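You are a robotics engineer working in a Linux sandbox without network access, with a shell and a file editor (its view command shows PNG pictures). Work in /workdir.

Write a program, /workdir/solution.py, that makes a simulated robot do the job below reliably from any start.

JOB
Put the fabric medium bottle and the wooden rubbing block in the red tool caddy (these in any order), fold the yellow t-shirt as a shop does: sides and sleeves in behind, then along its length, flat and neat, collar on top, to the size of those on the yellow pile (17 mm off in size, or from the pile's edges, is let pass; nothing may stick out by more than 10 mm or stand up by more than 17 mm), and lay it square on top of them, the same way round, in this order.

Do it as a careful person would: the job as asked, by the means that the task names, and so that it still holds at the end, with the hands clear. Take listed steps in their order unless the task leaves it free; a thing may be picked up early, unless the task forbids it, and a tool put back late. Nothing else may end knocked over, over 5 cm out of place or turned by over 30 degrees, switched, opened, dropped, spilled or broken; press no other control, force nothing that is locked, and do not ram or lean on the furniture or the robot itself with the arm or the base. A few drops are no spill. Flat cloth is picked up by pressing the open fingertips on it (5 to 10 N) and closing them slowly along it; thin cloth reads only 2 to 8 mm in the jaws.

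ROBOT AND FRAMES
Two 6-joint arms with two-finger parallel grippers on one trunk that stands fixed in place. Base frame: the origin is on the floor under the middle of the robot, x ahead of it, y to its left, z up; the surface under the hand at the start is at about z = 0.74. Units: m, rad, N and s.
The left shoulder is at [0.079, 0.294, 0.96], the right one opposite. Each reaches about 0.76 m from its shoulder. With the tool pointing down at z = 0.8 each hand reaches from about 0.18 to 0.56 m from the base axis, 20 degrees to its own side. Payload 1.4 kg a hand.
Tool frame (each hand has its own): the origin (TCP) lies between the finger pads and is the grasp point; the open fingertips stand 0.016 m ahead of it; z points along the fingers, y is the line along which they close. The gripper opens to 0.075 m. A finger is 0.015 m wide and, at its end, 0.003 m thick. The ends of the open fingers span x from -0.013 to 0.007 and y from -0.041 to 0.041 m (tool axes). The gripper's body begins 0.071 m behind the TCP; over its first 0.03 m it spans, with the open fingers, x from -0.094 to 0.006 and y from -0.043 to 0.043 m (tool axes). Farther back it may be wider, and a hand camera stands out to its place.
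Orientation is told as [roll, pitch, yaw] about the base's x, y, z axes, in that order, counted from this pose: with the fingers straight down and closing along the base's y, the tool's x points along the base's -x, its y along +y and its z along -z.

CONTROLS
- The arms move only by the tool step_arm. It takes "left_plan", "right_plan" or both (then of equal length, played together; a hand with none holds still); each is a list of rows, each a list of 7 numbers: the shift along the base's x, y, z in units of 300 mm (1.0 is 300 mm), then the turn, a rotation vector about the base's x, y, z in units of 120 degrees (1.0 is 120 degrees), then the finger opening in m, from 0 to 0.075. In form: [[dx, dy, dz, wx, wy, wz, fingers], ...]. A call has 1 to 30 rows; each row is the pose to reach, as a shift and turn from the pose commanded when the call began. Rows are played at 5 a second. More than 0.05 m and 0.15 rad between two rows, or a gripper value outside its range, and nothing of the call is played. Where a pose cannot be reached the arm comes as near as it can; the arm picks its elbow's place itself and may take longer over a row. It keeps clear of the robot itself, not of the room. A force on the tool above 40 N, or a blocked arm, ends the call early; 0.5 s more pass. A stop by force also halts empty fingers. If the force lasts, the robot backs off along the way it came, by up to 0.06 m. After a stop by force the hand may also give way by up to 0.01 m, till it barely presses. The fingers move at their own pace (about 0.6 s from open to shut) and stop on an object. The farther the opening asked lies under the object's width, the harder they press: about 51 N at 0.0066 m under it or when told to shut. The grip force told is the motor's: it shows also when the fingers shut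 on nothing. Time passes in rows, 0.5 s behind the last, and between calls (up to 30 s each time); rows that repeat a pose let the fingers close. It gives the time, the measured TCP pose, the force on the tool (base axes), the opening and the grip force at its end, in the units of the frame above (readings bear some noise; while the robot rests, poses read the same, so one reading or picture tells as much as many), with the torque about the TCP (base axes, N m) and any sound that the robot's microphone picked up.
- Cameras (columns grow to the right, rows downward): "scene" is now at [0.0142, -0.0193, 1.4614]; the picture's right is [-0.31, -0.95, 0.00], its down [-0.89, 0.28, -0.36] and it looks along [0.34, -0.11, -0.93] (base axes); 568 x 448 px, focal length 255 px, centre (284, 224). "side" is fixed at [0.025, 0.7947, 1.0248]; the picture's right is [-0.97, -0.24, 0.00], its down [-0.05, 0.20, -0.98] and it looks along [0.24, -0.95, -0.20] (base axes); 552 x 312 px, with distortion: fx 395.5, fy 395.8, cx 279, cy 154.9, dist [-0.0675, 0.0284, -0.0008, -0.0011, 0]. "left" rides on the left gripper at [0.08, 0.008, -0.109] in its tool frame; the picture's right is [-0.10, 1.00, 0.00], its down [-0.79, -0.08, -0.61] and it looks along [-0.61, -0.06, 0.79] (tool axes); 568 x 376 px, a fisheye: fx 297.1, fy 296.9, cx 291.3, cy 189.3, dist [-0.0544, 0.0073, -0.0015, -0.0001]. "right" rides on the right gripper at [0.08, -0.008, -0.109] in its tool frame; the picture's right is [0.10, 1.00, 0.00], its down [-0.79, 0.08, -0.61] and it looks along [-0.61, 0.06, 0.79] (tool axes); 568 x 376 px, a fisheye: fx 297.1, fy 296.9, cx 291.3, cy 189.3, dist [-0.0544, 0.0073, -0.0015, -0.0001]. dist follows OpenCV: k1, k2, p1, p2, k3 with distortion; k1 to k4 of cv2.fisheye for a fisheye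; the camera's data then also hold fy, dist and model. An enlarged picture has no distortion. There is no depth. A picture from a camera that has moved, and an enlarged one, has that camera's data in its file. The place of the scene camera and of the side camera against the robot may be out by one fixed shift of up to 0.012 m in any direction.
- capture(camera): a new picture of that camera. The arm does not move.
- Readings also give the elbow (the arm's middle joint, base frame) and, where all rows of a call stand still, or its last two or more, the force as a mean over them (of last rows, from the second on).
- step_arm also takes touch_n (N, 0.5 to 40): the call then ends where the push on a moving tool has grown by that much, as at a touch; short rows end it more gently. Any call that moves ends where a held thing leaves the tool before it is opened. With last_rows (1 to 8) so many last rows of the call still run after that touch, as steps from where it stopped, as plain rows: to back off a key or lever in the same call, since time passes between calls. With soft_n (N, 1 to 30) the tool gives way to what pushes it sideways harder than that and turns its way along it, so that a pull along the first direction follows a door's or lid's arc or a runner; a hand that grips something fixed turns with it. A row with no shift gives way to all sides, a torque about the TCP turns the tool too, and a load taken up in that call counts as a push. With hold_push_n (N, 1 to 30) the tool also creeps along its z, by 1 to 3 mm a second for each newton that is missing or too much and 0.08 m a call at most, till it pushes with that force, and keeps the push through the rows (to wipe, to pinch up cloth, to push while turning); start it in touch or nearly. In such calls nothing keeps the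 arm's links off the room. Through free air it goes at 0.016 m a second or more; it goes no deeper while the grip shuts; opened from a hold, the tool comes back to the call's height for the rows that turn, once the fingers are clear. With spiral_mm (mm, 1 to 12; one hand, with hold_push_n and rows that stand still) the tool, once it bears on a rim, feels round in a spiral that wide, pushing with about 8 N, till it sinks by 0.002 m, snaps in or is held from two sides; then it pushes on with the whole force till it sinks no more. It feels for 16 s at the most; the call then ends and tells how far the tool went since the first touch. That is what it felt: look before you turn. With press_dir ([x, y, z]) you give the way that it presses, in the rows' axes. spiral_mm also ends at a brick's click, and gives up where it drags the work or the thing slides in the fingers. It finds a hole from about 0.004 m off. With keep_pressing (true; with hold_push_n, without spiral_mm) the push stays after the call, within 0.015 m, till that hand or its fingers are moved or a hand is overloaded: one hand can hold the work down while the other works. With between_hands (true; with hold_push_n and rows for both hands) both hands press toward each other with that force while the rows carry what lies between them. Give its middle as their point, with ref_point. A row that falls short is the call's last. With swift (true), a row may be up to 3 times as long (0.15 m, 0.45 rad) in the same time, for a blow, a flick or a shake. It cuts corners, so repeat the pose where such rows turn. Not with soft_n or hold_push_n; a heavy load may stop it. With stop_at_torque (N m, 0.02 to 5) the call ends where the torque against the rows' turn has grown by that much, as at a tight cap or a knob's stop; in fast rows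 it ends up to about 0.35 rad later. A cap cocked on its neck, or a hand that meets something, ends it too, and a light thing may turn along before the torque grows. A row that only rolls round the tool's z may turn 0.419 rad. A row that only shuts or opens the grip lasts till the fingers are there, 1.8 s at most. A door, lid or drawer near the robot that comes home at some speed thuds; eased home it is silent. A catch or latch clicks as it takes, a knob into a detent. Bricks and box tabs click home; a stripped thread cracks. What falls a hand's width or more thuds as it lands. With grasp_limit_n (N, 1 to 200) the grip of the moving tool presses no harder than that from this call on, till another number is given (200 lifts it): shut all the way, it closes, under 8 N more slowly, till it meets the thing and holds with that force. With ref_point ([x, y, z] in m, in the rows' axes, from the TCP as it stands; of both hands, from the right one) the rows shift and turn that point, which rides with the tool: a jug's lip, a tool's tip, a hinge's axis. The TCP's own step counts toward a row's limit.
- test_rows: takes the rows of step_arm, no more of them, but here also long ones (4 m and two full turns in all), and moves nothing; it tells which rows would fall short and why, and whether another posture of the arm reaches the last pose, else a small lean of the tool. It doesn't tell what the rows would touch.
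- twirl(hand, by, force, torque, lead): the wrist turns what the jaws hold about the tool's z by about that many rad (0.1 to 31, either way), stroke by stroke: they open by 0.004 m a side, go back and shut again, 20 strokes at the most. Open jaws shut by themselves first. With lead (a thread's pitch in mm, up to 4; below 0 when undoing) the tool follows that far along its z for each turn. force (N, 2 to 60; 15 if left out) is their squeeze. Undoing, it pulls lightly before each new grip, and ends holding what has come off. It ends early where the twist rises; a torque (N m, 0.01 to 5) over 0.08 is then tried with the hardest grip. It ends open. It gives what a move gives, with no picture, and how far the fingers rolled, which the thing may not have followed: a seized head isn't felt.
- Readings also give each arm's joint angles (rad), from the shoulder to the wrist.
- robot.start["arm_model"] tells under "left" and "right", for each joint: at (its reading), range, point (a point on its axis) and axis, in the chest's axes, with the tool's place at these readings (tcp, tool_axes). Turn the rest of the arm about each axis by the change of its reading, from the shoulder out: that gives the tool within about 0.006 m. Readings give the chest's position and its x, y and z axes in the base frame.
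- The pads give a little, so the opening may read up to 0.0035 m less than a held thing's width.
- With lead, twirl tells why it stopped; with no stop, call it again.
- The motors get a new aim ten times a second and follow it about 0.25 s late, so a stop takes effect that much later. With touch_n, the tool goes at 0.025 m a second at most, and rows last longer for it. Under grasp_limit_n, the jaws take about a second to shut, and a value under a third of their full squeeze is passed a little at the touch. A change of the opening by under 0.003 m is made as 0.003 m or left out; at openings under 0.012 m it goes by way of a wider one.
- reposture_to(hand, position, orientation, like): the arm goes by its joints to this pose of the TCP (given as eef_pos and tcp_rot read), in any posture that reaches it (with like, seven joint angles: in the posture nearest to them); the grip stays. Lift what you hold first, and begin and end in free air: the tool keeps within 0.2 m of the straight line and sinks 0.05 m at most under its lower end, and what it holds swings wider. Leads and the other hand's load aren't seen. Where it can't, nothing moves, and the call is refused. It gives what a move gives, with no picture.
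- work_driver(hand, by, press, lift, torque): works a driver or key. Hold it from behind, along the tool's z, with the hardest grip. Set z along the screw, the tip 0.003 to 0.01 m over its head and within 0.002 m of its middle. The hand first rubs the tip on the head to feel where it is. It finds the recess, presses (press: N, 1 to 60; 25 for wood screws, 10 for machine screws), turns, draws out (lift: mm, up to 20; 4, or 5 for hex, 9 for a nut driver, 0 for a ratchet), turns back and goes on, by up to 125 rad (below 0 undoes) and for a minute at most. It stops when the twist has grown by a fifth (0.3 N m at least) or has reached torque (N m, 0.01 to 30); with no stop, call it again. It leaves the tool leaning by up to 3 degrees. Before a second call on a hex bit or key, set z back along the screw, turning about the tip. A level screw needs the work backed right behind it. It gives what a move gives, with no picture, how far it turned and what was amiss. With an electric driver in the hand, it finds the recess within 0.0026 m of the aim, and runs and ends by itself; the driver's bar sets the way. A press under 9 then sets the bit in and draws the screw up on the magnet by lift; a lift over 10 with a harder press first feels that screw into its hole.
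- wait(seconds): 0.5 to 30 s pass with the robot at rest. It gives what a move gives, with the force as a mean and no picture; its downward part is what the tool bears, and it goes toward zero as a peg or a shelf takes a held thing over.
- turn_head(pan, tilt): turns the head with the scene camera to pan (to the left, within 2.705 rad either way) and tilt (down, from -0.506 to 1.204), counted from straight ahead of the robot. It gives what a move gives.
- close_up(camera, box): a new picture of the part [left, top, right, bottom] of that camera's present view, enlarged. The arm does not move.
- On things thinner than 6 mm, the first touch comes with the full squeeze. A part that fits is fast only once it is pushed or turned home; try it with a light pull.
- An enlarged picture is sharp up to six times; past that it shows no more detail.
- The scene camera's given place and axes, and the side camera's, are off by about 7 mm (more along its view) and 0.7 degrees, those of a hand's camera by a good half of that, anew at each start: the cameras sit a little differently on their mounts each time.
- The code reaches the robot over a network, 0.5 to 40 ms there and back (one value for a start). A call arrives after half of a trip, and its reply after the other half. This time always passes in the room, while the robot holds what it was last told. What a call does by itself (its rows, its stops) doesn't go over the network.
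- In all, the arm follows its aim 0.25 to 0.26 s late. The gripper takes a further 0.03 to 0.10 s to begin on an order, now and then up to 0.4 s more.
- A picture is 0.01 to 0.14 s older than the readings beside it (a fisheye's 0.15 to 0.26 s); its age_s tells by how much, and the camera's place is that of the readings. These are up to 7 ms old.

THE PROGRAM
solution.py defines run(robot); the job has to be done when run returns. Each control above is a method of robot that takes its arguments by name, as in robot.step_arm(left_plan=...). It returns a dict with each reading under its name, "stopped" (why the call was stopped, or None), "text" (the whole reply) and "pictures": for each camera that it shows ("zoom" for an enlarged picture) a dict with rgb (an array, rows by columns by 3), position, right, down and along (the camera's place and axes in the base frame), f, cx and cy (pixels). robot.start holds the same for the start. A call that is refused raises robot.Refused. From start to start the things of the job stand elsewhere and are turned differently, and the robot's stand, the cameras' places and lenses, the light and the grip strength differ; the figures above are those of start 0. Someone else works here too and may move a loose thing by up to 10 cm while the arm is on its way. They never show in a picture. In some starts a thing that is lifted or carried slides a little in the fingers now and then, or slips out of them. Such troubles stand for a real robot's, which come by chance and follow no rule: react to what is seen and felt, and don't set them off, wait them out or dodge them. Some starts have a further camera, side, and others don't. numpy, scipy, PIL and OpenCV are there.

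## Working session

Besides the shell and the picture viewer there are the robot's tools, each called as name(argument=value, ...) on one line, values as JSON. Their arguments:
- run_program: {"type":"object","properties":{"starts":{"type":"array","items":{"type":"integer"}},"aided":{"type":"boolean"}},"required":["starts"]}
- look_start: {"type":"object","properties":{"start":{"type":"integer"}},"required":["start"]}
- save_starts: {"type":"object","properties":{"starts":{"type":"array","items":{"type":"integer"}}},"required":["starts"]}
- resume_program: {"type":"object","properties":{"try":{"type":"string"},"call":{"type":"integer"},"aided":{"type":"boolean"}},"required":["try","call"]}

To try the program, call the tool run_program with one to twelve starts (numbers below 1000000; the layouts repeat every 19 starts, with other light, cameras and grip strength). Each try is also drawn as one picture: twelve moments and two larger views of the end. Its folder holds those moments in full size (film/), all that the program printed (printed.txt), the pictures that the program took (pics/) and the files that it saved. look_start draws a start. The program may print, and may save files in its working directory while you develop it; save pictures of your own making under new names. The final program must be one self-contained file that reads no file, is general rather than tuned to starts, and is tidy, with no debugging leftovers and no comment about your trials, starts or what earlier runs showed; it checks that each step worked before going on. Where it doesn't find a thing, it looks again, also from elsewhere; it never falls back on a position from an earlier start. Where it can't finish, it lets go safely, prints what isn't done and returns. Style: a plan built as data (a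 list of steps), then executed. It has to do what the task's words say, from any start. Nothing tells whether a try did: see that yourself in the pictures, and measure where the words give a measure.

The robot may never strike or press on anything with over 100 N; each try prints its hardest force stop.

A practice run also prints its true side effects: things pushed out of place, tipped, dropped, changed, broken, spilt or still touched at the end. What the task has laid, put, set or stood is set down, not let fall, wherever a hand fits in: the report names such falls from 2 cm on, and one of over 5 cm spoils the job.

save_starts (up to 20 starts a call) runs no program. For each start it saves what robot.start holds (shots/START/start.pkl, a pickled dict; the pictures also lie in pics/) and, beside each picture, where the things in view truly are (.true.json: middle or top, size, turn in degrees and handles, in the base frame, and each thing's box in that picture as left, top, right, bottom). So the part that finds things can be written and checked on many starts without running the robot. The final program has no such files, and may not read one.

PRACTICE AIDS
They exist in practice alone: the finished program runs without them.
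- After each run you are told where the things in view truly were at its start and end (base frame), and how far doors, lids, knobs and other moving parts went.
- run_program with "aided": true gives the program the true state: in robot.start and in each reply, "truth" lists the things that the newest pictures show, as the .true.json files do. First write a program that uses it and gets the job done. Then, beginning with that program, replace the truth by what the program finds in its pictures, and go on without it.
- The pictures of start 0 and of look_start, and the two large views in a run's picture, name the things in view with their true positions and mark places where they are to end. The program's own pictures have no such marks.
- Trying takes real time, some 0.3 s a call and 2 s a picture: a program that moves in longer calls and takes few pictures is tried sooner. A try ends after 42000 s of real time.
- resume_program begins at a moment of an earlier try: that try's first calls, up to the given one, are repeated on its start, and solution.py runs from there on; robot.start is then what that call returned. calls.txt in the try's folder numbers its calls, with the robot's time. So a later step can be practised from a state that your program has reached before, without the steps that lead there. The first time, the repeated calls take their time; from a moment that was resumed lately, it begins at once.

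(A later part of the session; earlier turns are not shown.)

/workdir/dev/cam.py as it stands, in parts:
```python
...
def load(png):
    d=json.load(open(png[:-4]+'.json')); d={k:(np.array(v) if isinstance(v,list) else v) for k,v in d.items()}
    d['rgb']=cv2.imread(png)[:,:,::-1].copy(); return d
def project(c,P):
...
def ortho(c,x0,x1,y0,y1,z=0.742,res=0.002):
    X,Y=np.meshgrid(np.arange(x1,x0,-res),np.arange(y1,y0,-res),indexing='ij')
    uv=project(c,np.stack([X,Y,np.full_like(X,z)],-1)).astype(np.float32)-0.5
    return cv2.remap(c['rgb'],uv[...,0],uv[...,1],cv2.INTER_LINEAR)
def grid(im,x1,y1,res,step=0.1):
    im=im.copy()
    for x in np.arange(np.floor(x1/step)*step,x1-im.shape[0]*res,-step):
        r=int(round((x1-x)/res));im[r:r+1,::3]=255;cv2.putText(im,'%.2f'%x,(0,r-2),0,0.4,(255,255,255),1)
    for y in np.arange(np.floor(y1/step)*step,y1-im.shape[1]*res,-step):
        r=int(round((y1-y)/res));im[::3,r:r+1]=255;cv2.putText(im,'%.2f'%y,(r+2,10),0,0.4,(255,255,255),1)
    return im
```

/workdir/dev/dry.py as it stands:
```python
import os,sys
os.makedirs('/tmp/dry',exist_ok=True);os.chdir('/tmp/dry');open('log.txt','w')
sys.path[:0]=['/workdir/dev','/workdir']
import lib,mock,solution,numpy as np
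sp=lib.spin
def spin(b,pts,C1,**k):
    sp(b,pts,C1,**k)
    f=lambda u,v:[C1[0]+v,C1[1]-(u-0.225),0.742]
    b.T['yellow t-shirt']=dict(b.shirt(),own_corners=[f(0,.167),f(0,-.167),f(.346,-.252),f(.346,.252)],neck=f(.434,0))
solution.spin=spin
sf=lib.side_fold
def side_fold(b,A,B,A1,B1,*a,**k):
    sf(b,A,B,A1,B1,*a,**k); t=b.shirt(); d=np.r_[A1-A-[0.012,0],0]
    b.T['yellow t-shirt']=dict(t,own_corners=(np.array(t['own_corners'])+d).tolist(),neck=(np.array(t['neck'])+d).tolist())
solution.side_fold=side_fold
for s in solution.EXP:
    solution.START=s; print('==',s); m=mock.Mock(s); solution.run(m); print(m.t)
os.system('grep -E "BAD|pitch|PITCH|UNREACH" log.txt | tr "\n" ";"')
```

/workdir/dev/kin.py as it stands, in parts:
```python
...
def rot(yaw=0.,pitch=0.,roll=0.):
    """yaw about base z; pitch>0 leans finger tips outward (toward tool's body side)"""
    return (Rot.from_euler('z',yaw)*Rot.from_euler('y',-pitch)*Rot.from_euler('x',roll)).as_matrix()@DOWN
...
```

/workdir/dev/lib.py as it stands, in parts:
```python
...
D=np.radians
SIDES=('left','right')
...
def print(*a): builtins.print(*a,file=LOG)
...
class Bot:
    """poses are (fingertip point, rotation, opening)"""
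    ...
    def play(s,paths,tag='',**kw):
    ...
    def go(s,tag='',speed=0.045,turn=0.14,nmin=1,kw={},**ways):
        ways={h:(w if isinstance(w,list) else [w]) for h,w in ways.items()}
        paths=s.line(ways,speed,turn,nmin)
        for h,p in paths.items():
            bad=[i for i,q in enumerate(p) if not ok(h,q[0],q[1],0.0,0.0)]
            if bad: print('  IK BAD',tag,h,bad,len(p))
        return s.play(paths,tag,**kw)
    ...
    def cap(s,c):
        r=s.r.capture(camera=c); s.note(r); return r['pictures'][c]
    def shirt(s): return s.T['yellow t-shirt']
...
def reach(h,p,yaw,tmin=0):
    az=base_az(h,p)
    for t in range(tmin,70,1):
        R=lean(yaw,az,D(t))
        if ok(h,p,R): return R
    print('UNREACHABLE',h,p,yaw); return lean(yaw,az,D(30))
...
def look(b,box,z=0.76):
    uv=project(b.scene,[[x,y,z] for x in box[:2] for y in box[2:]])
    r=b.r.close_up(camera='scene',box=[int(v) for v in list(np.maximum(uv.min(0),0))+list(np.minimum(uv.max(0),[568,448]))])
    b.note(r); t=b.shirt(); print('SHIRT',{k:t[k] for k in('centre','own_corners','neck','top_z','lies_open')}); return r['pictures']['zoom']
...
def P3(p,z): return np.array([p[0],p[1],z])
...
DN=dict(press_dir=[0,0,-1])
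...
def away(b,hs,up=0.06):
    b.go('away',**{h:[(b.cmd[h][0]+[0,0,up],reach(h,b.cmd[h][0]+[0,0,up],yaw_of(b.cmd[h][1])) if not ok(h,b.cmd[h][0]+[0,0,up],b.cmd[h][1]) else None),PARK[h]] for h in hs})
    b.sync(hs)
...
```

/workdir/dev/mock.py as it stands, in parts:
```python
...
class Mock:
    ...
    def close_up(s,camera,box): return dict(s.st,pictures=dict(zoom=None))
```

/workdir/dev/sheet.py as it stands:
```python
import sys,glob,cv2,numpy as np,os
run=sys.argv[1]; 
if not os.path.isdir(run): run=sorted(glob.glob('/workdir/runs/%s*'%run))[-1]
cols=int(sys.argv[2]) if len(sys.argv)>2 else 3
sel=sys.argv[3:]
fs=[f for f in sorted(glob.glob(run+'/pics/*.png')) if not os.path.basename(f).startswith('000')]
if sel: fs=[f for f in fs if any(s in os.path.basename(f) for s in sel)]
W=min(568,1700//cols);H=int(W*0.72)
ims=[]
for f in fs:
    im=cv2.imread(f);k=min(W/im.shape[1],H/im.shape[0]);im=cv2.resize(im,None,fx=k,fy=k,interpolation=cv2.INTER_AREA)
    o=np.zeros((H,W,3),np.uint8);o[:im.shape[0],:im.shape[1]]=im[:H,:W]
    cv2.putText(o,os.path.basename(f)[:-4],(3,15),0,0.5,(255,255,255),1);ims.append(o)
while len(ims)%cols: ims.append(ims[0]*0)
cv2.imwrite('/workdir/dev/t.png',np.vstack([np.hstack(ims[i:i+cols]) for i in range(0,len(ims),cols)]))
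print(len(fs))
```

View /workdir/dev/t.png

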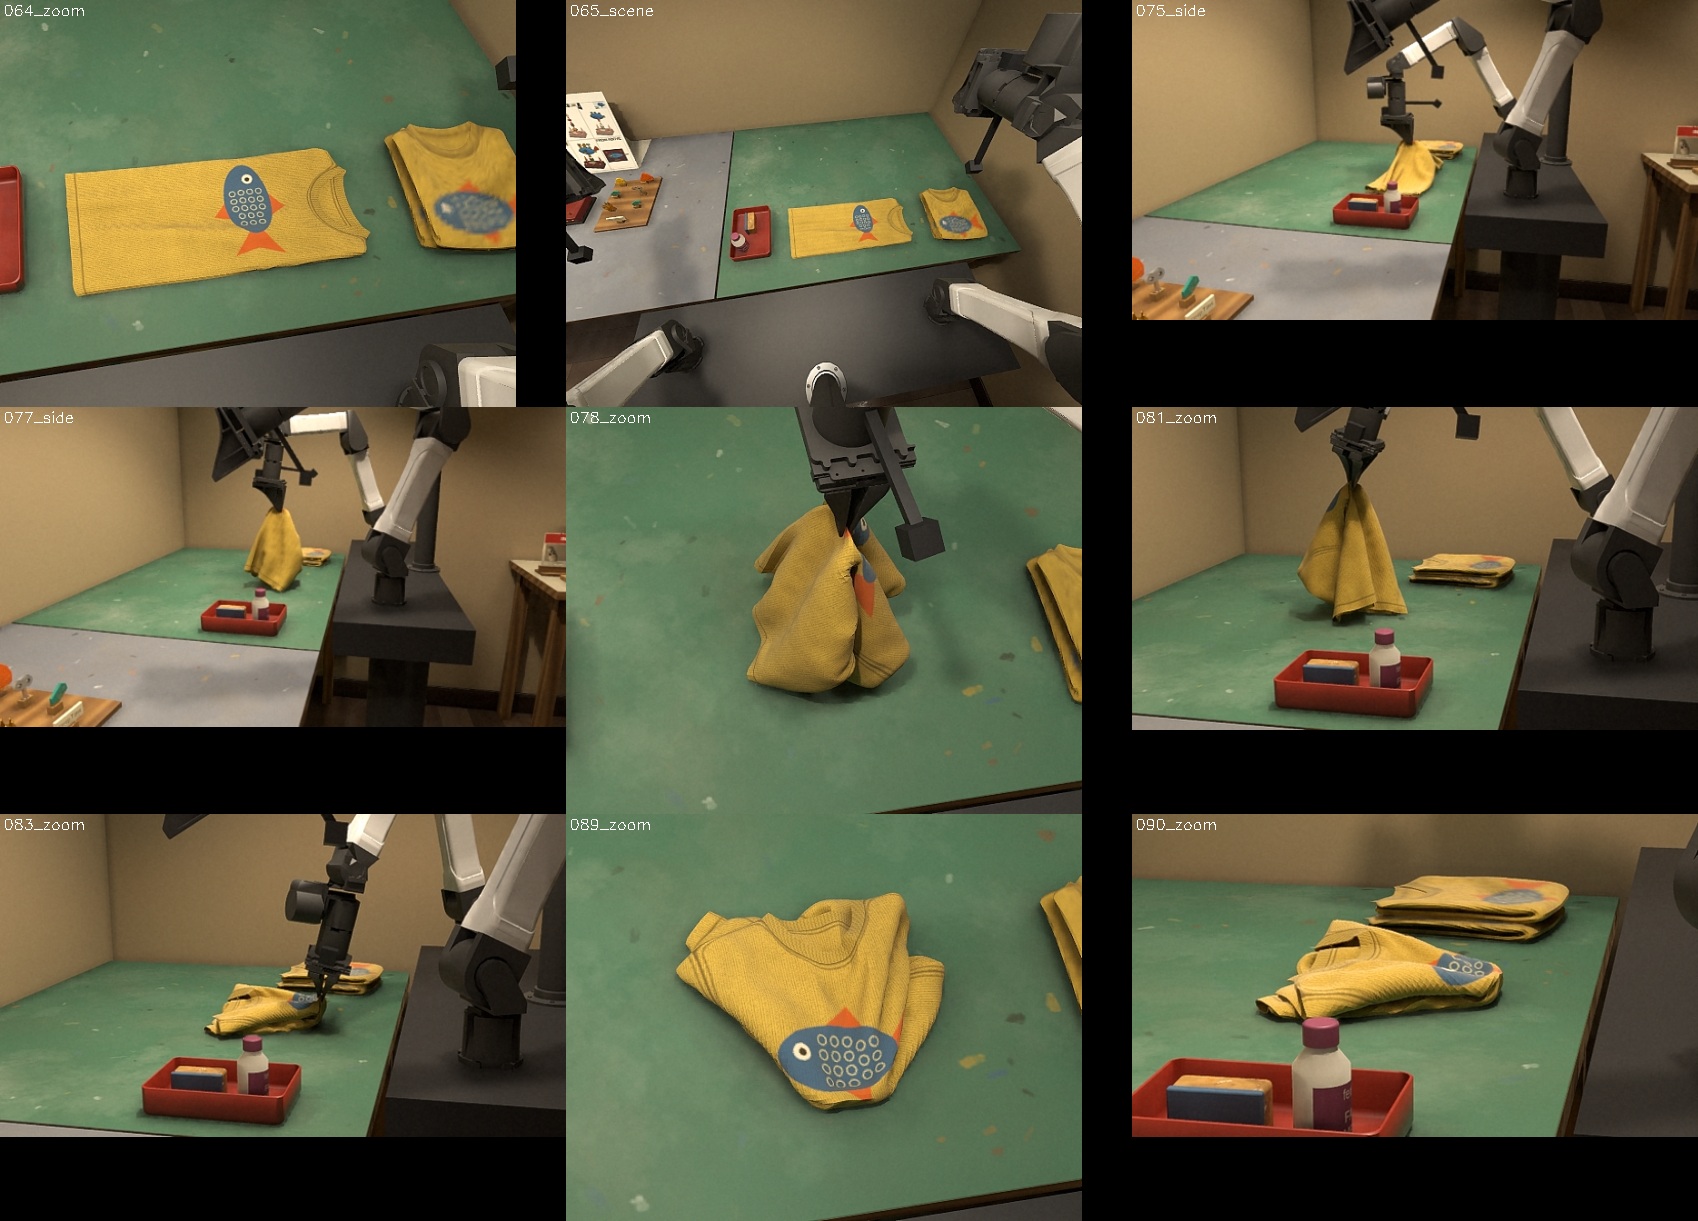

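```bash
cd /workdir
python3 - <<'E'
import sys; sys.path.insert(0,'dev')
from cam import *
import json
a=cv2.imread('runs/008_start10/pics/077_side.png')[20:130,230:340]
b=cv2.imread('runs/008_start10/pics/075_side.png')[50:160,220:330]
ims=[cv2.resize(x,(440,440),interpolation=cv2.INTER_CUBIC) for x in(a,b)]
c=load('runs/008_start10/pics/065_scene.png')
o=grid(ortho(c,0.1,0.98,-0.9,-0.02,0.74,0.002),0.98,-0.02,0.002)[:440,:440,::-1]
im=np.hstack(ims+[o]); im=(255*(im/255.)**0.6).astype(np.uint8)
cv2.imwrite('dev/t.png',im)
for s in range(10):
    T=json.load(open(f'runs/005_start{s}/truth.json'))
    T=T if isinstance(T,list) else list(T.values())
    sh=[t for t in T if t['name']=='yellow t-shirt'][0]
    print(s,sh['own_corners'][0][0],sh['centre'][1],[(t['centre'],t['yaw']) for t in T if 'folded' in t['name']][:2])
E
```

```text
0 0.193 -0.14 [([0.338, -0.506, 0.771], -80.0), ([0.349, -0.494, 0.75], -83.0)]
1 0.243 -0.19 []
2 0.293 -0.29 []
3 0.193 -0.19 []
4 0.343 -0.14 [([0.444, -0.469, 0.771], -92.0), ([0.454, -0.468, 0.75], -94.0)]
5 0.193 -0.19 []
6 0.243 -0.14 [([0.395, -0.537, 0.771], -95.0), ([0.405, -0.538, 0.75], -98.0)]
7 0.293 -0.19 []
8 0.293 -0.24 []
9 0.343 -0.19 []
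```

View /workdir/dev/t.png

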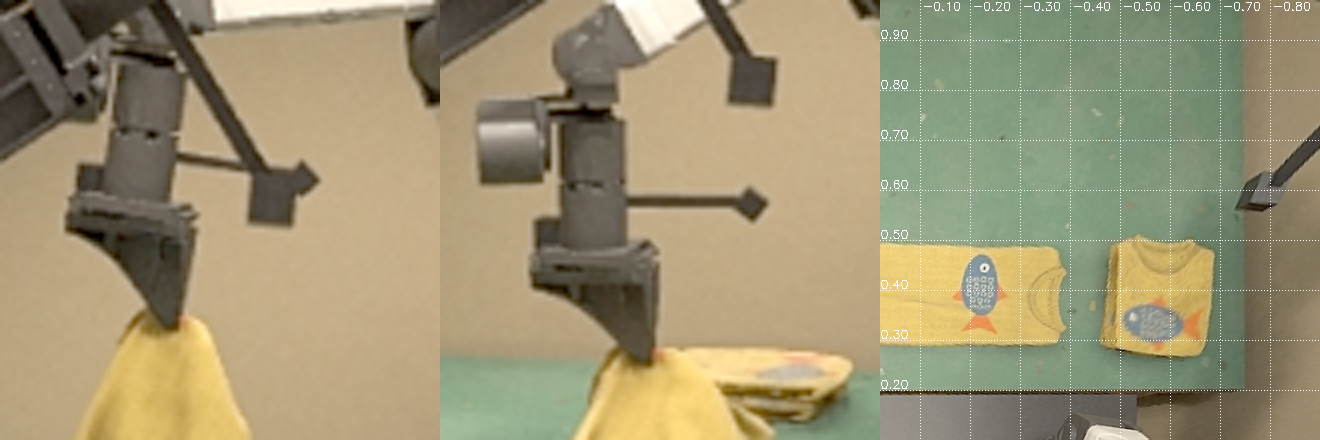

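```bash
cd /workdir && python3 - <<'E'
import sys; sys.path.insert(0,'dev')
from cam import *
ims=[]
for f in('runs/008_start10/pics/065_scene.png','runs/008_start10/pics/077_side.png'):
    c=load(f); im=(255*(c['rgb']/255.)**0.6).astype(np.uint8).copy()
    im=cv2.resize(im,None,fx=1.5,fy=1.5)
    x0,yc=.243,-.19
    for dx,dy,col in((0,0,(255,0,0)),(0.05,-0.05,(0,0,255))):
        for z in np.arange(0.74,1.3,0.03):
            p=project(c,[x0+.76+dx,yc-.55+dy,z])*1.5; cv2.circle(im,(int(p[0]),int(p[1])),1,col,-1)
    for x in np.arange(-0.3,1.0,0.03):
        for dy,col in((0,(255,0,0)),(-0.05,(0,0,255))):
            p=project(c,[x,yc-.55+dy,0.0])*1.5; cv2.circle(im,(int(p[0]),int(p[1])),1,col,-1)
    o=np.zeros((672,852,3),np.uint8); o[:im.shape[0],:im.shape[1]]=im; ims.append(o)
cv2.imwrite('dev/t.png',np.hstack(ims)[:,:,::-1])
E
```

```text
(no output)
```

View /workdir/dev/t.png

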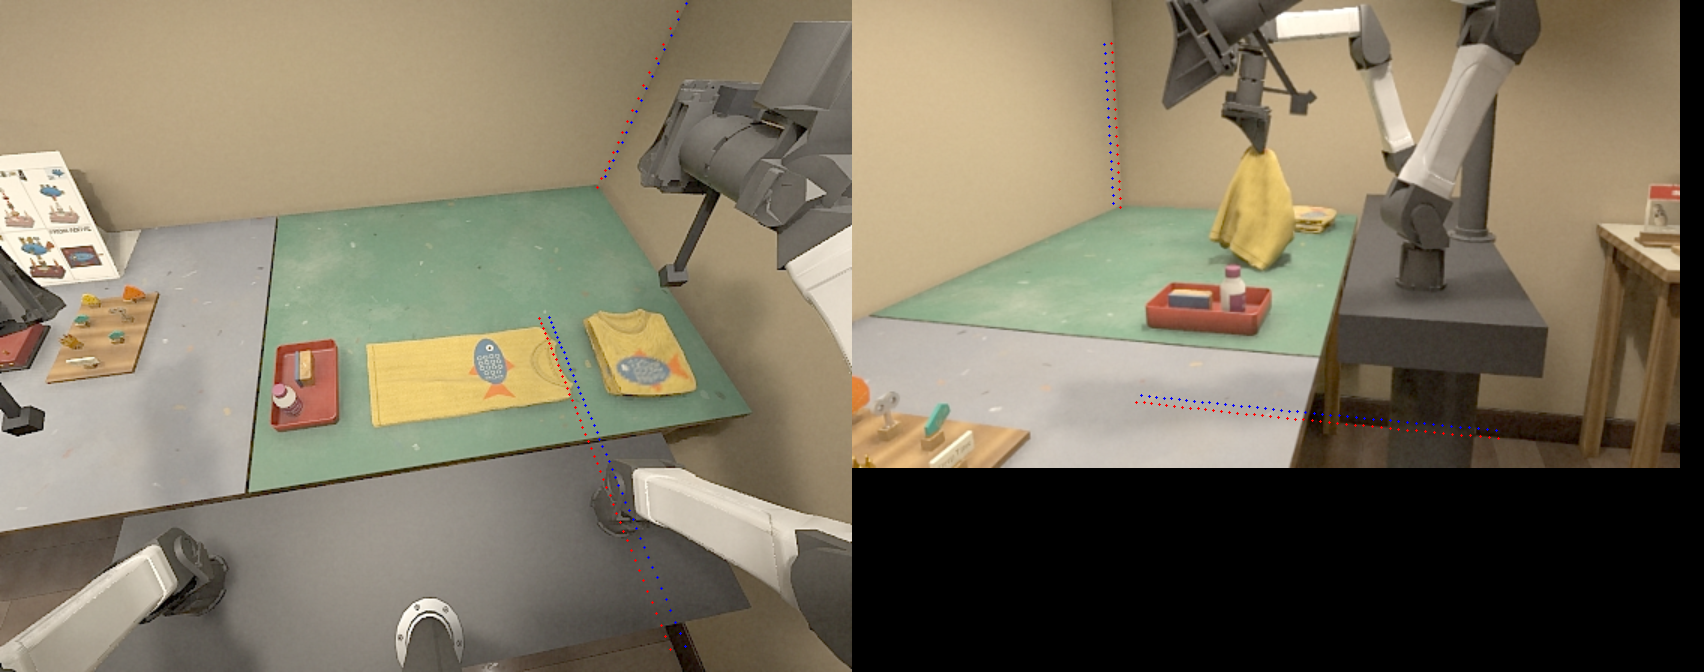

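```bash
cd /workdir && cat >> dev/lib.py <<'E'
def U(a): return np.array([np.cos(a),np.sin(a)])
def RY(t): return Rot.from_euler('y',-D(t)).as_matrix()
def piles(b,tag=''):
    print('PILE',tag,[(b.T[k]['centre'],b.T[k]['yaw']) for k in('pile','pile0') if k in b.T])
    return np.array(b.T['pile']['centre'][:2]),D(b.T['pile']['yaw']+90)
def press_spin(b,C0,a0,C1,a1,d=0.11,N=18,push=5,yaw=-45):
    def pose(h,f,z):
        a=a0+(a1-a0)*f
        p=P3(C0+(C1-C0)*f+U(a)*d*(1 if h=='right' else -1),z)
        return p,reach(h,p,D(yaw)+a-a0),0.0
    b.go('hover',**{h:[pose(h,0,0.86),pose(h,0,0.756)] for h in SIDES})
    b.go('press',nmin=7,kw=dict(hold_push_n=push,**DN),left=(None,),right=(None,))
    b.play({h:[pose(h,f,b.cmd[h][0][2]) for f in np.linspace(0,1,N+1)[1:]] for h in SIDES},'spin',hold_push_n=push,**DN)
    away(b,SIDES)
E
cat > solution.py <<'E'
import sys; sys.path.insert(0,'/workdir/dev')
from lib import *
from lib import print
def side(b,box=[190,70,370,215]): b.r.close_up(camera='side',box=box)
def run(robot):
    b=Bot(robot); b.scene=b.cap('scene')
    box=[0.2,0.7,-0.7,0.15]
    P0,pa0=piles(b,'start')
    C1=np.array([0.44,0.0])
    press_spin(b,np.array([0.383,-0.160]),D(-90.5),C1,0.)
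    look(b,box)
    h='right'
    b.go('over',right=[(P3(P0,0.87),rot(D(-60),D(5)),0.06),(P3(P0,0.795),)])
    b.go('press',nmin=7,kw=dict(hold_push_n=6,**DN),right=(None,))
    b.go('drag',speed=0.01,kw=dict(hold_push_n=6,**DN),right=(b.cmd[h][0]+[0,0.02,0],))
    b.go('up',right=(b.cmd[h][0]+[0,0,0.06],))
    b.cap('scene'); P,pa=piles(b,'after top drag')
    G=np.array([0.39,-0.24])
    def pull(P,pa,gap,z): return P3(P+U(pa-D(90))*(0.095+gap),z),rot(pa-D(90),D(25)),0.075
    b.go('behind',right=[pull(P,pa,0.03,0.84),pull(P,pa,0.04,0.75)],speed=0.035)
    side(b,[250,100,370,195])
    b.go('pull',right=[pull(P,pa,0.02,0.75),pull(G,0,0.015,0.75)],speed=0.02,kw=dict(touch_n=25) if 0 else {})
    b.go('back',right=[pull(G,0,0.04,0.75),pull(G,0,0.04,0.85)])
    away(b,[h],0.01)
    look(b,box); P,pa=piles(b,'in')
    t=b.shirt(); c=np.array(t['own_corners'])[:,:2]; n=np.array(t['neck'][:2])
    o=(c[0]+c[1])/2; d=n-o+0; a=np.arctan2(d[1],d[0]); 
    print('strip',o,np.degrees(a))
E
python3 dev/dry.py 2>&1 | tail -1
```

```text
AttributeError: module 'solution' has no attribute 'EXP'
```

resume_program(try="007_start10", call=49, aided=true)

```text
start 10: the program crashed; ended at 93 s after 1 calls; force stops 0; side effects: none; picture: runs/009_start10/film.png
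truly, at the start (base frame, m): fabric medium bottle middle [0.328, 0.014, 0.79], turned -85.0 degrees; tool caddy top [0.398, 0.195, 0.744], turned -90.0 degrees; wooden rubbing block middle [0.43, 0.013, 0.757], turned -71.0 degrees; yellow t-shirt middle [0.474, -0.19, 0.742], its own corners (two of the hem, then the upper outer ends) [[0.243, -0.023, 0.742], [0.243, -0.356, 0.742], [0.589, -0.442, 0.743], [0.589, 0.062, 0.743]], the middle of its top edge [0.677, -0.19, 0.742], 100% lying open; red tool caddy middle [0.398, 0.195, 0.76], turned -90.0 degrees; folded yellow t-shirt middle [0.368, -0.542, 0.771], turned -95.0 degrees; folded yellow t-shirt middle [0.378, -0.544, 0.75], turned -98.0 degrees
truly, at the end (base frame, m): fabric medium bottle middle [0.35, 0.224, 0.794], turned -62.0 degrees; tool caddy top [0.398, 0.195, 0.744], turned -90.0 degrees; wooden rubbing block middle [0.432, 0.198, 0.765], turned -65.0 degrees; yellow t-shirt middle [0.38, -0.164, 0.747], its own corners (two of the hem, then the upper outer ends) [[0.423, 0.066, 0.742], [0.342, 0.062, 0.741], [0.431, -0.273, 0.741], [0.33, -0.275, 0.746]], the middle of its top edge [0.373, -0.363, 0.742], 54% lying open; red tool caddy middle [0.398, 0.195, 0.76], turned -90.0 degrees
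Traceback (most recent call last):
  File "solution.py", line 8, in run
    P0,pa0=piles(b,'start')
           ~~~~~^^^^^^^^^^^
  File "/workdir/dev/lib.py", line 196, in piles
    return np.array(b.T['pile']['centre'][:2]),D(b.T['pile']['yaw']+90)
                    ~~~^^^^^^^^
KeyError: 'pile'
```

```bash
cd /workdir && cat runs/009_start10/log.txt | cut -c1-250; python3 dev/sheet.py 009 3
```

```text
PILE start []
2
```

View /workdir/dev/t.png

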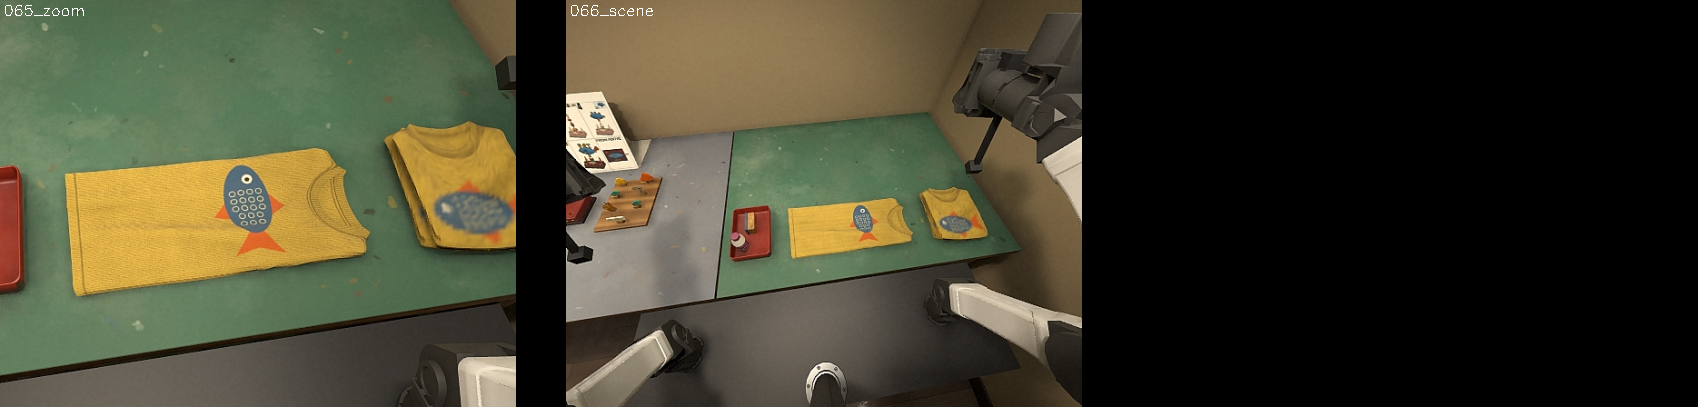

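```bash
cd /workdir && python3 - <<'E'
s=open('solution.py').read()
s=s.replace("    P0,pa0=piles(b,'start')","""    b.cap('side'); print(list(b.T))
    b.T.setdefault('pile',dict(centre=[0.368,-0.542,0.771],yaw=-95))
    P0,pa0=piles(b,'start')""")
s=s.replace("b.cap('scene'); P,pa=piles(b,'after top drag')","b.cap('scene'); b.cap('side'); b.cap('right'); P,pa=piles(b,'after top drag')")
s=s.replace("look(b,box); P,pa=piles(b,'in')","look(b,box); b.cap('side'); P,pa=piles(b,'in')")
open('solution.py','w').write(s)
E
```

```text
(no output)
```

resume_program(try="007_start10", call=49, aided=true)

```text
start 10: the program ran to its end; ended at 124 s after 21 calls; force stops 0; side effects: tee pile was pushed out of place; picture: runs/010_start10/film.png
truly, at the start (base frame, m): fabric medium bottle middle [0.328, 0.014, 0.79], turned -85.0 degrees; tool caddy top [0.398, 0.195, 0.744], turned -90.0 degrees; wooden rubbing block middle [0.43, 0.013, 0.757], turned -71.0 degrees; yellow t-shirt middle [0.474, -0.19, 0.742], its own corners (two of the hem, then the upper outer ends) [[0.243, -0.023, 0.742], [0.243, -0.356, 0.742], [0.589, -0.442, 0.743], [0.589, 0.062, 0.743]], the middle of its top edge [0.677, -0.19, 0.742], 100% lying open; red tool caddy middle [0.398, 0.195, 0.76], turned -90.0 degrees; folded yellow t-shirt middle [0.368, -0.542, 0.771], turned -95.0 degrees; folded yellow t-shirt middle [0.378, -0.544, 0.75], turned -98.0 degrees
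truly, at the end (base frame, m): fabric medium bottle middle [0.35, 0.224, 0.794], turned -62.0 degrees; tool caddy top [0.398, 0.195, 0.744], turned -90.0 degrees; wooden rubbing block middle [0.432, 0.198, 0.765], turned -65.0 degrees; yellow t-shirt middle [0.45, -0.017, 0.747], its own corners (two of the hem, then the upper outer ends) [[0.246, 0.075, 0.742], [0.23, -0.004, 0.741], [0.556, 0.022, 0.741], [0.55, -0.079, 0.745]], the middle of its top edge [0.641, -0.046, 0.742], 52% lying open; red tool caddy middle [0.398, 0.195, 0.76], turned -90.0 degrees; folded yellow t-shirt middle [0.382, -0.238, 0.771], turned -86.0 degrees
```

```bash
cd /workdir && cat runs/010_start10/log.txt | cut -c1-250; python3 dev/sheet.py 010 4
```

```text
['fabric medium bottle', 'tool caddy', 'wooden rubbing block', 'yellow t-shirt', 'red tool caddy']
PILE start [([0.368, -0.542, 0.771], -95)]
hover t=96.3 rt=10 l p=[ 0.3836 -0.0492  0.7647] e=[0 1 9] re=[-0.4 -0.4  1.4] F=[-7.4, 7.9, 1.5] w=0.0 g=43.9
hover t=96.3 rt=10 r p=[ 0.3772 -0.2684  0.7648] e=[-5  2  9] re=[-0.7 -0.6  2. ] F=[0.1, 0.1, 1.9] w=0.0 g=44.2
press t=98.2 rt=45 l p=[ 0.3857 -0.0515  0.7488] e=[ 2 -1 -7] re=[-0.8 -0.6  1.4] F=[-6.0, 5.4, 1.7] w=0.0 g=44.1
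press t=98.2 rt=45 r p=[ 0.383  -0.2688  0.7517] e=[ 1  1 -4] re=[-0.6 -1.8  1.9] F=[-0.1, -0.2, 1.9] w=0.0 g=43.4
spin t=102.6 rt=164 l p=[ 0.3289 -0.0059  0.7441] e=[-1 -6  1] re=[-0.7 -0.5 -0.1] F=[2.2, -0.3, 8.5] w=0.0 g=43.5
spin t=102.6 rt=164 r p=[ 0.5485 -0.0074  0.7508] e=[-2 -7  5] re=[-1.1  0.5  0.6] F=[-3.8, -2.5, 12.9] w=0.0 g=44.4
away t=106.2 rt=191 l p=[0.3756 0.42   1.1172] e=[-4  0 -3] re=[-1.5 -0.3  2.5] F=[-2.7, -1.3, -3.4] w=0.0 g=43.5
away t=106.2 rt=191 r p=[ 0.4228 -0.36    1.2212] e=[3 0 1] re=[-2.5 -1.8  0.8] F=[0.8, 0.4, -2.4] w=0.0 g=43.9
SHIRT {'centre': [0.45, -0.017, 0.747], 'own_corners': [[0.246, 0.075, 0.742], [0.23, -0.004, 0.741], [0.556, 0.022, 0.741], [0.55, -0.079, 0.745]], 'neck': [0.641, -0.046, 0.742], 'top_z': 0.77, 'lies_open': 0.52}
over t=109.5 rt=200 r p=[ 0.361  -0.5345  0.7949] e=[-7  7  0] re=[ 2.1  0.4 -0.3] F=[-0.7, 0.4, 1.5] w=0.06 g=0.1
press t=111.5 rt=207 r p=[ 0.365  -0.5378  0.7808] e=[ -3   4 -14] re=[ 1.6 -0.5 -0.4] F=[-0.6, 0.4, 6.8] w=0.06 g=0.0
drag t=112.4 rt=212 r p=[ 0.3672 -0.524   0.7793] e=[-1 -2  4] re=[ 0.3 -0.9 -0.3] F=[1.1, -6.3, 8.0] w=0.06 g=0.0
up t=113.3 rt=217 r p=[ 0.3689 -0.5231  0.8331] e=[ 1 -1  0] re=[ 0.3 -1.1 -0.4] F=[1.4, -1.2, -2.9] w=0.06 g=0.0
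PILE after top drag [([0.37, -0.532, 0.771], -95.0), ([0.38, -0.534, 0.75], -97.0)]
behind t=115.7 rt=226 r p=[ 0.3539 -0.6617  0.7554] e=[-4  5  5] re=[ 1.3 -1.  -0.5] F=[-0.5, 0.2, 2.6] w=0.075 g=0.1
pull t=119.5 rt=245 r p=[ 0.3887 -0.3512  0.7549] e=[-1 -1  5] re=[-0.5 -1.4  0.5] F=[-5.4, -2.1, 3.5] w=0.075 g=0.0
back t=120.8 rt=249 r p=[ 0.3946 -0.3741  0.8514] e=[5 1 1] re=[ 0.3 -2.7 -0.8] F=[1.8, -0.1, -2.0] w=0.075 g=0.1
away t=124.0 rt=256 r p=[ 0.4158 -0.3603  1.2209] e=[-4  0  1] re=[ 2.5  1.  -1.3] F=[-1.7, 2.0, -4.0] w=0.075 g=0.1
SHIRT {'centre': [0.45, -0.017, 0.747], 'own_corners': [[0.246, 0.075, 0.742], [0.23, -0.004, 0.741], [0.556, 0.022, 0.741], [0.55, -0.079, 0.745]], 'neck': [0.641, -0.046, 0.742], 'top_z': 0.77, 'lies_open': 0.52}
PILE in [([0.382, -0.238, 0.771], -86.0), ([0.38, -0.534, 0.75], -97.0)]
strip [0.238  0.0355] -11.432913924939319
10
```

View /workdir/dev/t.png

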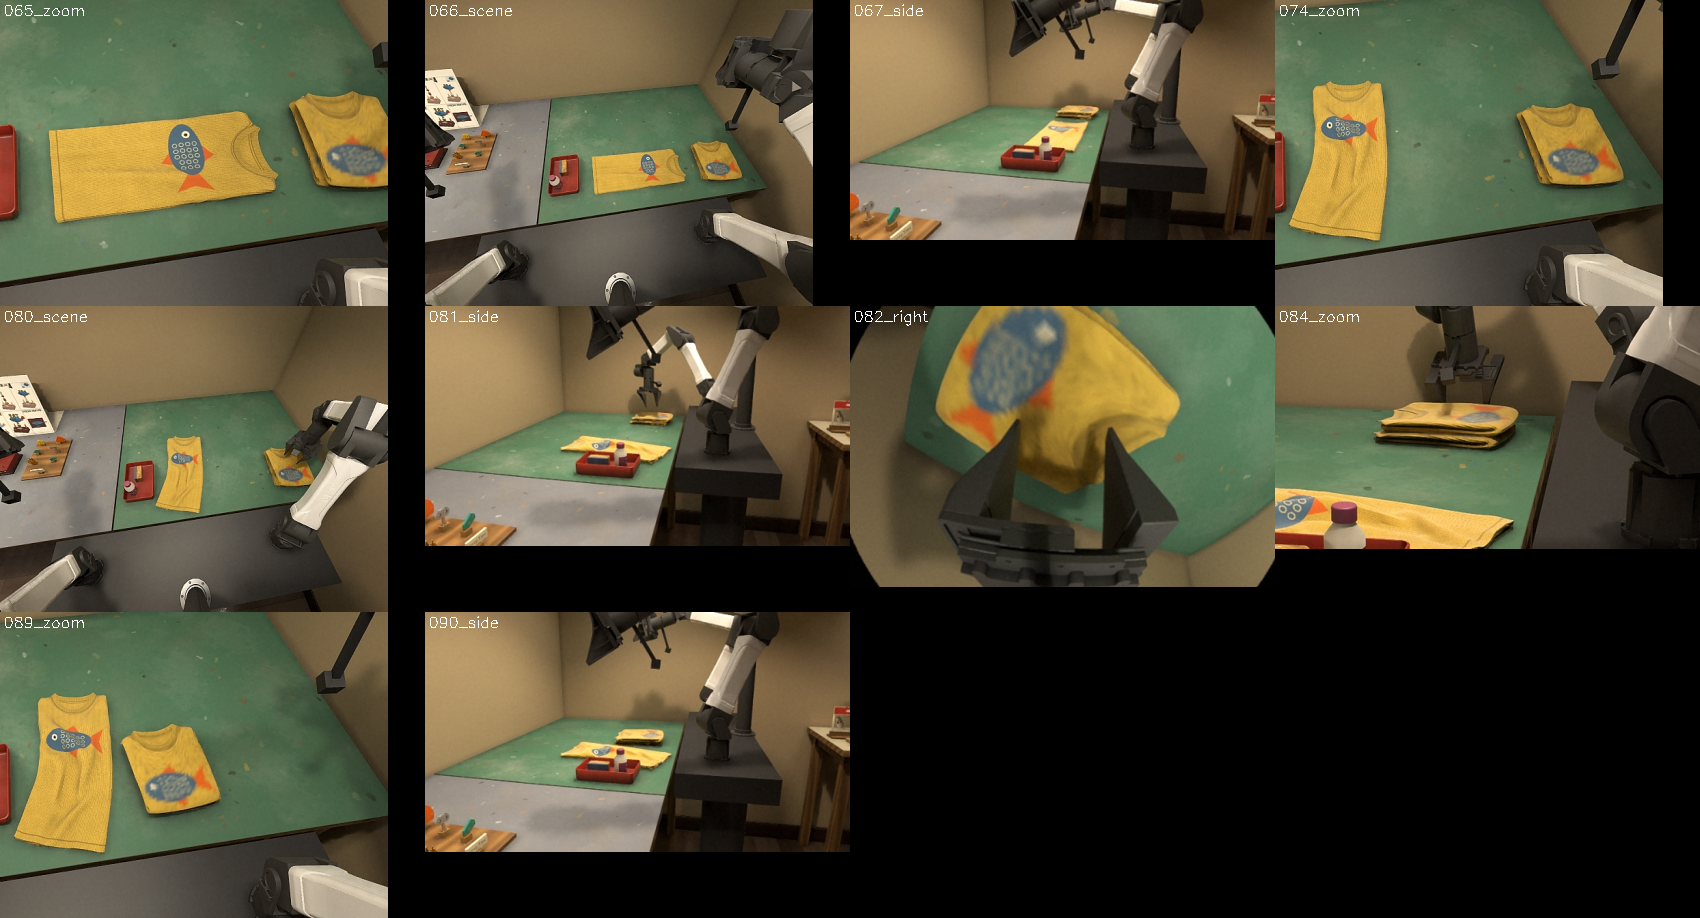

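```bash
cd /workdir
for d in runs/00[467]_start*; do echo $d; grep -E "^(press|close|squeeze)" $d/log.txt $d/printed.txt -h 2>/dev/null | grep -B2 -A0 -E "^close" | sed -E 's/rt=[0-9]+ //; s/e=\[[^]]*\] re=/re=/' | grep -v '^--' | cut -c1-120; done 2>&1 | head -90; sed -n 1,60p runs/004_start0/solution.py | grep -n -i -E "close|push|pinch" ; grep -i -E "close|pinch" runs/004_start0/printed.txt | cut -c1-200 | head
```

```text
runs/004_start0
press t=7.5 right p=[ 0.2986 -0.2359  0.756 ] err=[-0.1 -0.2 -1.1] rerr=[ 0.1 -0.2 -0.1] F=[0.3, -1.4, 12.2] w=0.04 g=0.
close t=15.1 right p=[ 0.2973 -0.2344  0.7559] err=[-1.3  1.5 -0.1] rerr=[ 0.8  0.4 -0.1] F=[-2.2, 0.6, 9.2] w=0.0035 g=
runs/006_start0
runs/006_start2
runs/006_start21
runs/006_start23
press t=34.4 left p=[ 0.3482 -0.0548  0.7687] err=[-16.8   5.2  -2.3] rerr=[-0.3  4.5  0.1] F=[-5.4, 4.4, 3.1] w=0.0312 
press t=34.4 right p=[ 0.6032 -0.2627  0.761 ] err=[-2.4 -1.3 -8.5] rerr=[-0.3  1.1 -1.1] F=[-0.7, 0.1, 2.6] w=0.0297 g=
close t=35.5 left p=[ 0.3482 -0.0552  0.7687] err=[ 0.  -0.4  0. ] rerr=[0. 0. 0.] F=[-3.4, 3.4, 1.5] w=0.0 g=38.2 stop=
close t=35.5 right p=[ 0.6032 -0.2632  0.7592] err=[ 0.  -0.5 -1.8] rerr=[-0.   0.1 -0. ] F=[-4.7, 0.1, 3.1] w=0.0 g=40.
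runs/006_start4
runs/006_start42
runs/007_start0
press t=50.3 l p=[0.324  0.0937 0.742 ] re=[1.2 1.1 1.9] F=[-0.9, -1.7, 5.1] w=0.03 g=0.1
press t=50.3 r p=[ 0.3596 -0.2959  0.7423] re=[-0.6 -1.5  1.6] F=[-2.3, -1.4, 14.1] w=0.03 g=0.0
close t=55.9 l p=[0.3221 0.0937 0.7402] re=[1.3 1.3 1.7] F=[-1.0, -1.0, 9.9] w=0.0008 g=2.0
close t=55.9 r p=[ 0.3648 -0.2946  0.7423] re=[-0.2 -2.8  1.4] F=[-0.8, 0.2, 8.7] w=0.0019 g=9.1
press t=75.0 l p=[0.4767 0.0771 0.7392] re=[-0.8  0.4  2. ] F=[-5.7, 1.1, 9.1] w=0.0305 g=0.1
press t=75.0 r p=[ 0.4697 -0.3164  0.7419] re=[-1.  -1.4  1.6] F=[-2.5, -1.2, 11.8] w=0.0297 g=0.1
close t=80.5 l p=[0.4844 0.0772 0.739 ] re=[-0.4 -1.5  1.7] F=[1.0, -2.0, 8.7] w=0.0024 g=7.7
close t=80.5 r p=[ 0.4722 -0.3155  0.7418] re=[-0.6 -2.   1.5] F=[2.3, -2.8, 8.7] w=0.0035 g=19.8
runs/007_start10
press t=50.4 l p=[0.3153 0.0433 0.7436] re=[1.2 1.2 1.8] F=[-2.1, 2.2, 12.5] w=0.03 g=0.0
press t=50.4 r p=[ 0.3608 -0.3452  0.7439] re=[-0.8 -1.6  1.6] F=[0.1, -0.6, 10.7] w=0.03 g=0.0
close t=52.3 l p=[0.3161 0.0439 0.7436] re=[1.4 1.  1.6] F=[-4.1, 2.8, 8.7] w=0.0021 g=56.7
close t=52.3 r p=[ 0.3637 -0.344   0.7438] re=[-0.6 -2.2  1.4] F=[2.3, -1.3, 7.9] w=0.0024 g=56.5
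press t=70.6 l p=[0.4763 0.0546 0.7433] re=[-0.7  0.3  1.3] F=[2.7, -2.6, 9.8] w=0.03 g=0.1
press t=70.6 r p=[ 0.4714 -0.3387  0.7439] re=[-1.1 -0.9  1.5] F=[-3.7, -0.4, 10.8] w=0.03 g=0.1
close t=81.5 l p=[0.478  0.0549 0.7434] re=[-0.3 -0.   1. ] F=[-3.5, 0.7, 8.7] w=0.0039 g=17.7
close t=81.5 r p=[ 0.4747 -0.3378  0.7439] re=[-0.8 -1.7  1.2] F=[2.8, -2.9, 9.6] w=0.0036 g=19.3
runs/007_start2
press t=50.9 l p=[ 0.3608 -0.0946  0.7461] re=[2.  2.5 1.1] F=[2.0, -0.8, 8.4] w=0.03 g=0.0
press t=50.9 r p=[ 0.4577 -0.4759  0.7406] re=[-0.9 -1.4  1.8] F=[-2.4, 0.2, 8.4] w=0.0299 g=0.0
close t=56.4 l p=[ 0.3617 -0.0965  0.7461] re=[1.4 2.2 1. ] F=[1.0, -2.2, 9.0] w=0.0036 g=16.1
close t=56.4 r p=[ 0.4618 -0.4747  0.7404] re=[-0.3 -2.3  1.6] F=[-1.0, 1.1, 7.2] w=0.0 g=40.0
press t=75.3 l p=[ 0.4596 -0.0092  0.7438] re=[-0.7  1.2  1.1] F=[-3.2, 2.2, 8.1] w=0.0301 g=0.2
press t=75.3 r p=[ 0.5836 -0.3844  0.7451] re=[-1.6 -0.9  1.9] F=[8.4, -0.2, 9.7] w=0.0299 g=0.0
close t=80.8 l p=[ 0.4585 -0.0098  0.7431] re=[-0.7  1.1  1. ] F=[-7.9, 5.0, 9.1] w=0.004 g=14.8
close t=80.8 r p=[ 0.5879 -0.3839  0.7446] re=[-1.1 -1.9  1.7] F=[-0.2, 0.5, 9.4] w=0.0034 g=16.4
runs/007_start21
press t=49.4 l p=[ 0.3108 -0.1322  0.746 ] re=[0.9 2.2 0.8] F=[-3.1, 2.4, 11.2] w=0.0299 g=0.2
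press t=49.4 r p=[ 0.4781 -0.4828  0.7396] re=[-0.7 -0.9  1.5] F=[-7.9, 3.0, 7.9] w=0.0299 g=0.1
close t=55.7 l p=[ 0.3165 -0.1339  0.747 ] re=[0.6 0.8 0.7] F=[0.7, -1.9, 8.9] w=0.0004 g=2.1
close t=55.7 r p=[ 0.4826 -0.4819  0.7392] re=[-0.3 -2.   1.1] F=[-2.4, 0.7, 8.8] w=0.0 g=39.5
press t=74.2 l p=[ 0.4305 -0.1177  0.7465] re=[-1.8  0.5  1.3] F=[-1.4, 2.7, 9.9] w=0.0301 g=0.1
press t=74.2 r p=[ 0.6277 -0.4541  0.7478] re=[-1.3 -1.4  1.6] F=[-1.1, 0.8, 10.4] w=0.0299 g=0.1
close t=85.3 l p=[ 0.4322 -0.1216  0.7461] re=[-2.6 -0.1  0.6] F=[-0.1, -0.8, 9.3] w=0.002 g=8.3
close t=85.3 r p=[ 0.6351 -0.4513  0.7481] re=[-1.1 -3.2  1.8] F=[2.2, 0.4, 10.7] w=0.0 g=39.3
runs/007_start23
press t=49.2 l p=[0.4053 0.0935 0.7425] re=[1.5 1.6 2.2] F=[0.8, -0.9, 7.4] w=0.03 g=0.1
press t=49.2 r p=[ 0.4606 -0.2947  0.7391] re=[-1.3 -1.9  1.7] F=[-4.9, 0.7, 7.1] w=0.03 g=0.0
close t=60.2 l p=[0.4064 0.094  0.7423] re=[1.9 1.  1.9] F=[-0.1, -1.0, 9.6] w=0.0018 g=18.6
close t=60.2 r p=[ 0.4607 -0.2927  0.7377] re=[-0.4 -1.9  1.6] F=[-0.6, -0.6, 8.2] w=0.0035 g=16.3
press t=78.9 l p=[0.5313 0.088  0.744 ] re=[-0.4  1.   1.6] F=[1.3, -1.9, 8.1] w=0.0295 g=0.1
press t=78.9 r p=[ 0.5266 -0.3036  0.7384] re=[-1.2 -1.4  2. ] F=[-7.4, -0.5, 8.4] w=0.0305 g=0.0
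close t=85.0 l p=[0.5361 0.0878 0.7433] re=[-0.3  0.1  1.5] F=[2.9, -1.4, 9.3] w=0.002 g=20.4
close t=85.0 r p=[ 0.5254 -0.3022  0.7368] re=[-0.5 -1.   1.9] F=[-6.5, -0.5, 9.2] w=0.0 g=9.1
runs/007_start4
press t=49.2 l p=[0.3942 0.0601 0.7427] re=[1.2 1.2 1.4] F=[-1.7, 1.0, 8.8] w=0.03 g=0.0
press t=49.2 r p=[ 0.4809 -0.3204  0.7381] re=[-1.1 -1.   1.3] F=[-4.4, 0.6, 6.5] w=0.03 g=0.1
close t=54.7 l p=[0.395  0.0602 0.7425] re=[1.4 1.  1.2] F=[-4.1, 2.4, 8.6] w=0.0036 g=15.1
close t=54.7 r p=[ 0.471  -0.3203  0.7372] re=[-1.1  1.1  1.5] F=[-7.7, 0.2, 8.7] w=0.0 g=40.6
press t=73.1 l p=[0.5099 0.1436 0.7519] re=[-1.2  0.4  0.9] F=[-5.0, 2.8, 2.2] w=0.0296 g=0.0
press t=73.1 r p=[ 0.6404 -0.2267  0.7801] re=[14.8 -4.   4.9] F=[-8.7, -2.1, 1.1] w=0.03 g=0.1
close t=74.0 l p=[0.5109 0.1429 0.7512] re=[-1.2  0.2  1. ] F=[-5.4, 2.2, 2.3] w=0.0 g=40.9
close t=74.0 r p=[ 0.6415 -0.2267  0.7788] re=[14.8 -4.3  5. ] F=[-9.0, -1.7, 1.4] w=0.0 g=40.8
8:    b.go('press',nmin=4,right=(None,),kw=dict(hold_push_n=7))
9:    b.go('close',nmin=10,right=(None,None,0.0),kw=dict(hold_push_n=7))
close t=15.1 rt=296 right p=[ 0.2973 -0.2344  0.7559] err=[-1.3  1.5 -0.1] rerr=[ 0.8  0.4 -0.1] F=[-2.2, 0.6, 9.2] w=0.0035 g=20.8 stop=None
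```

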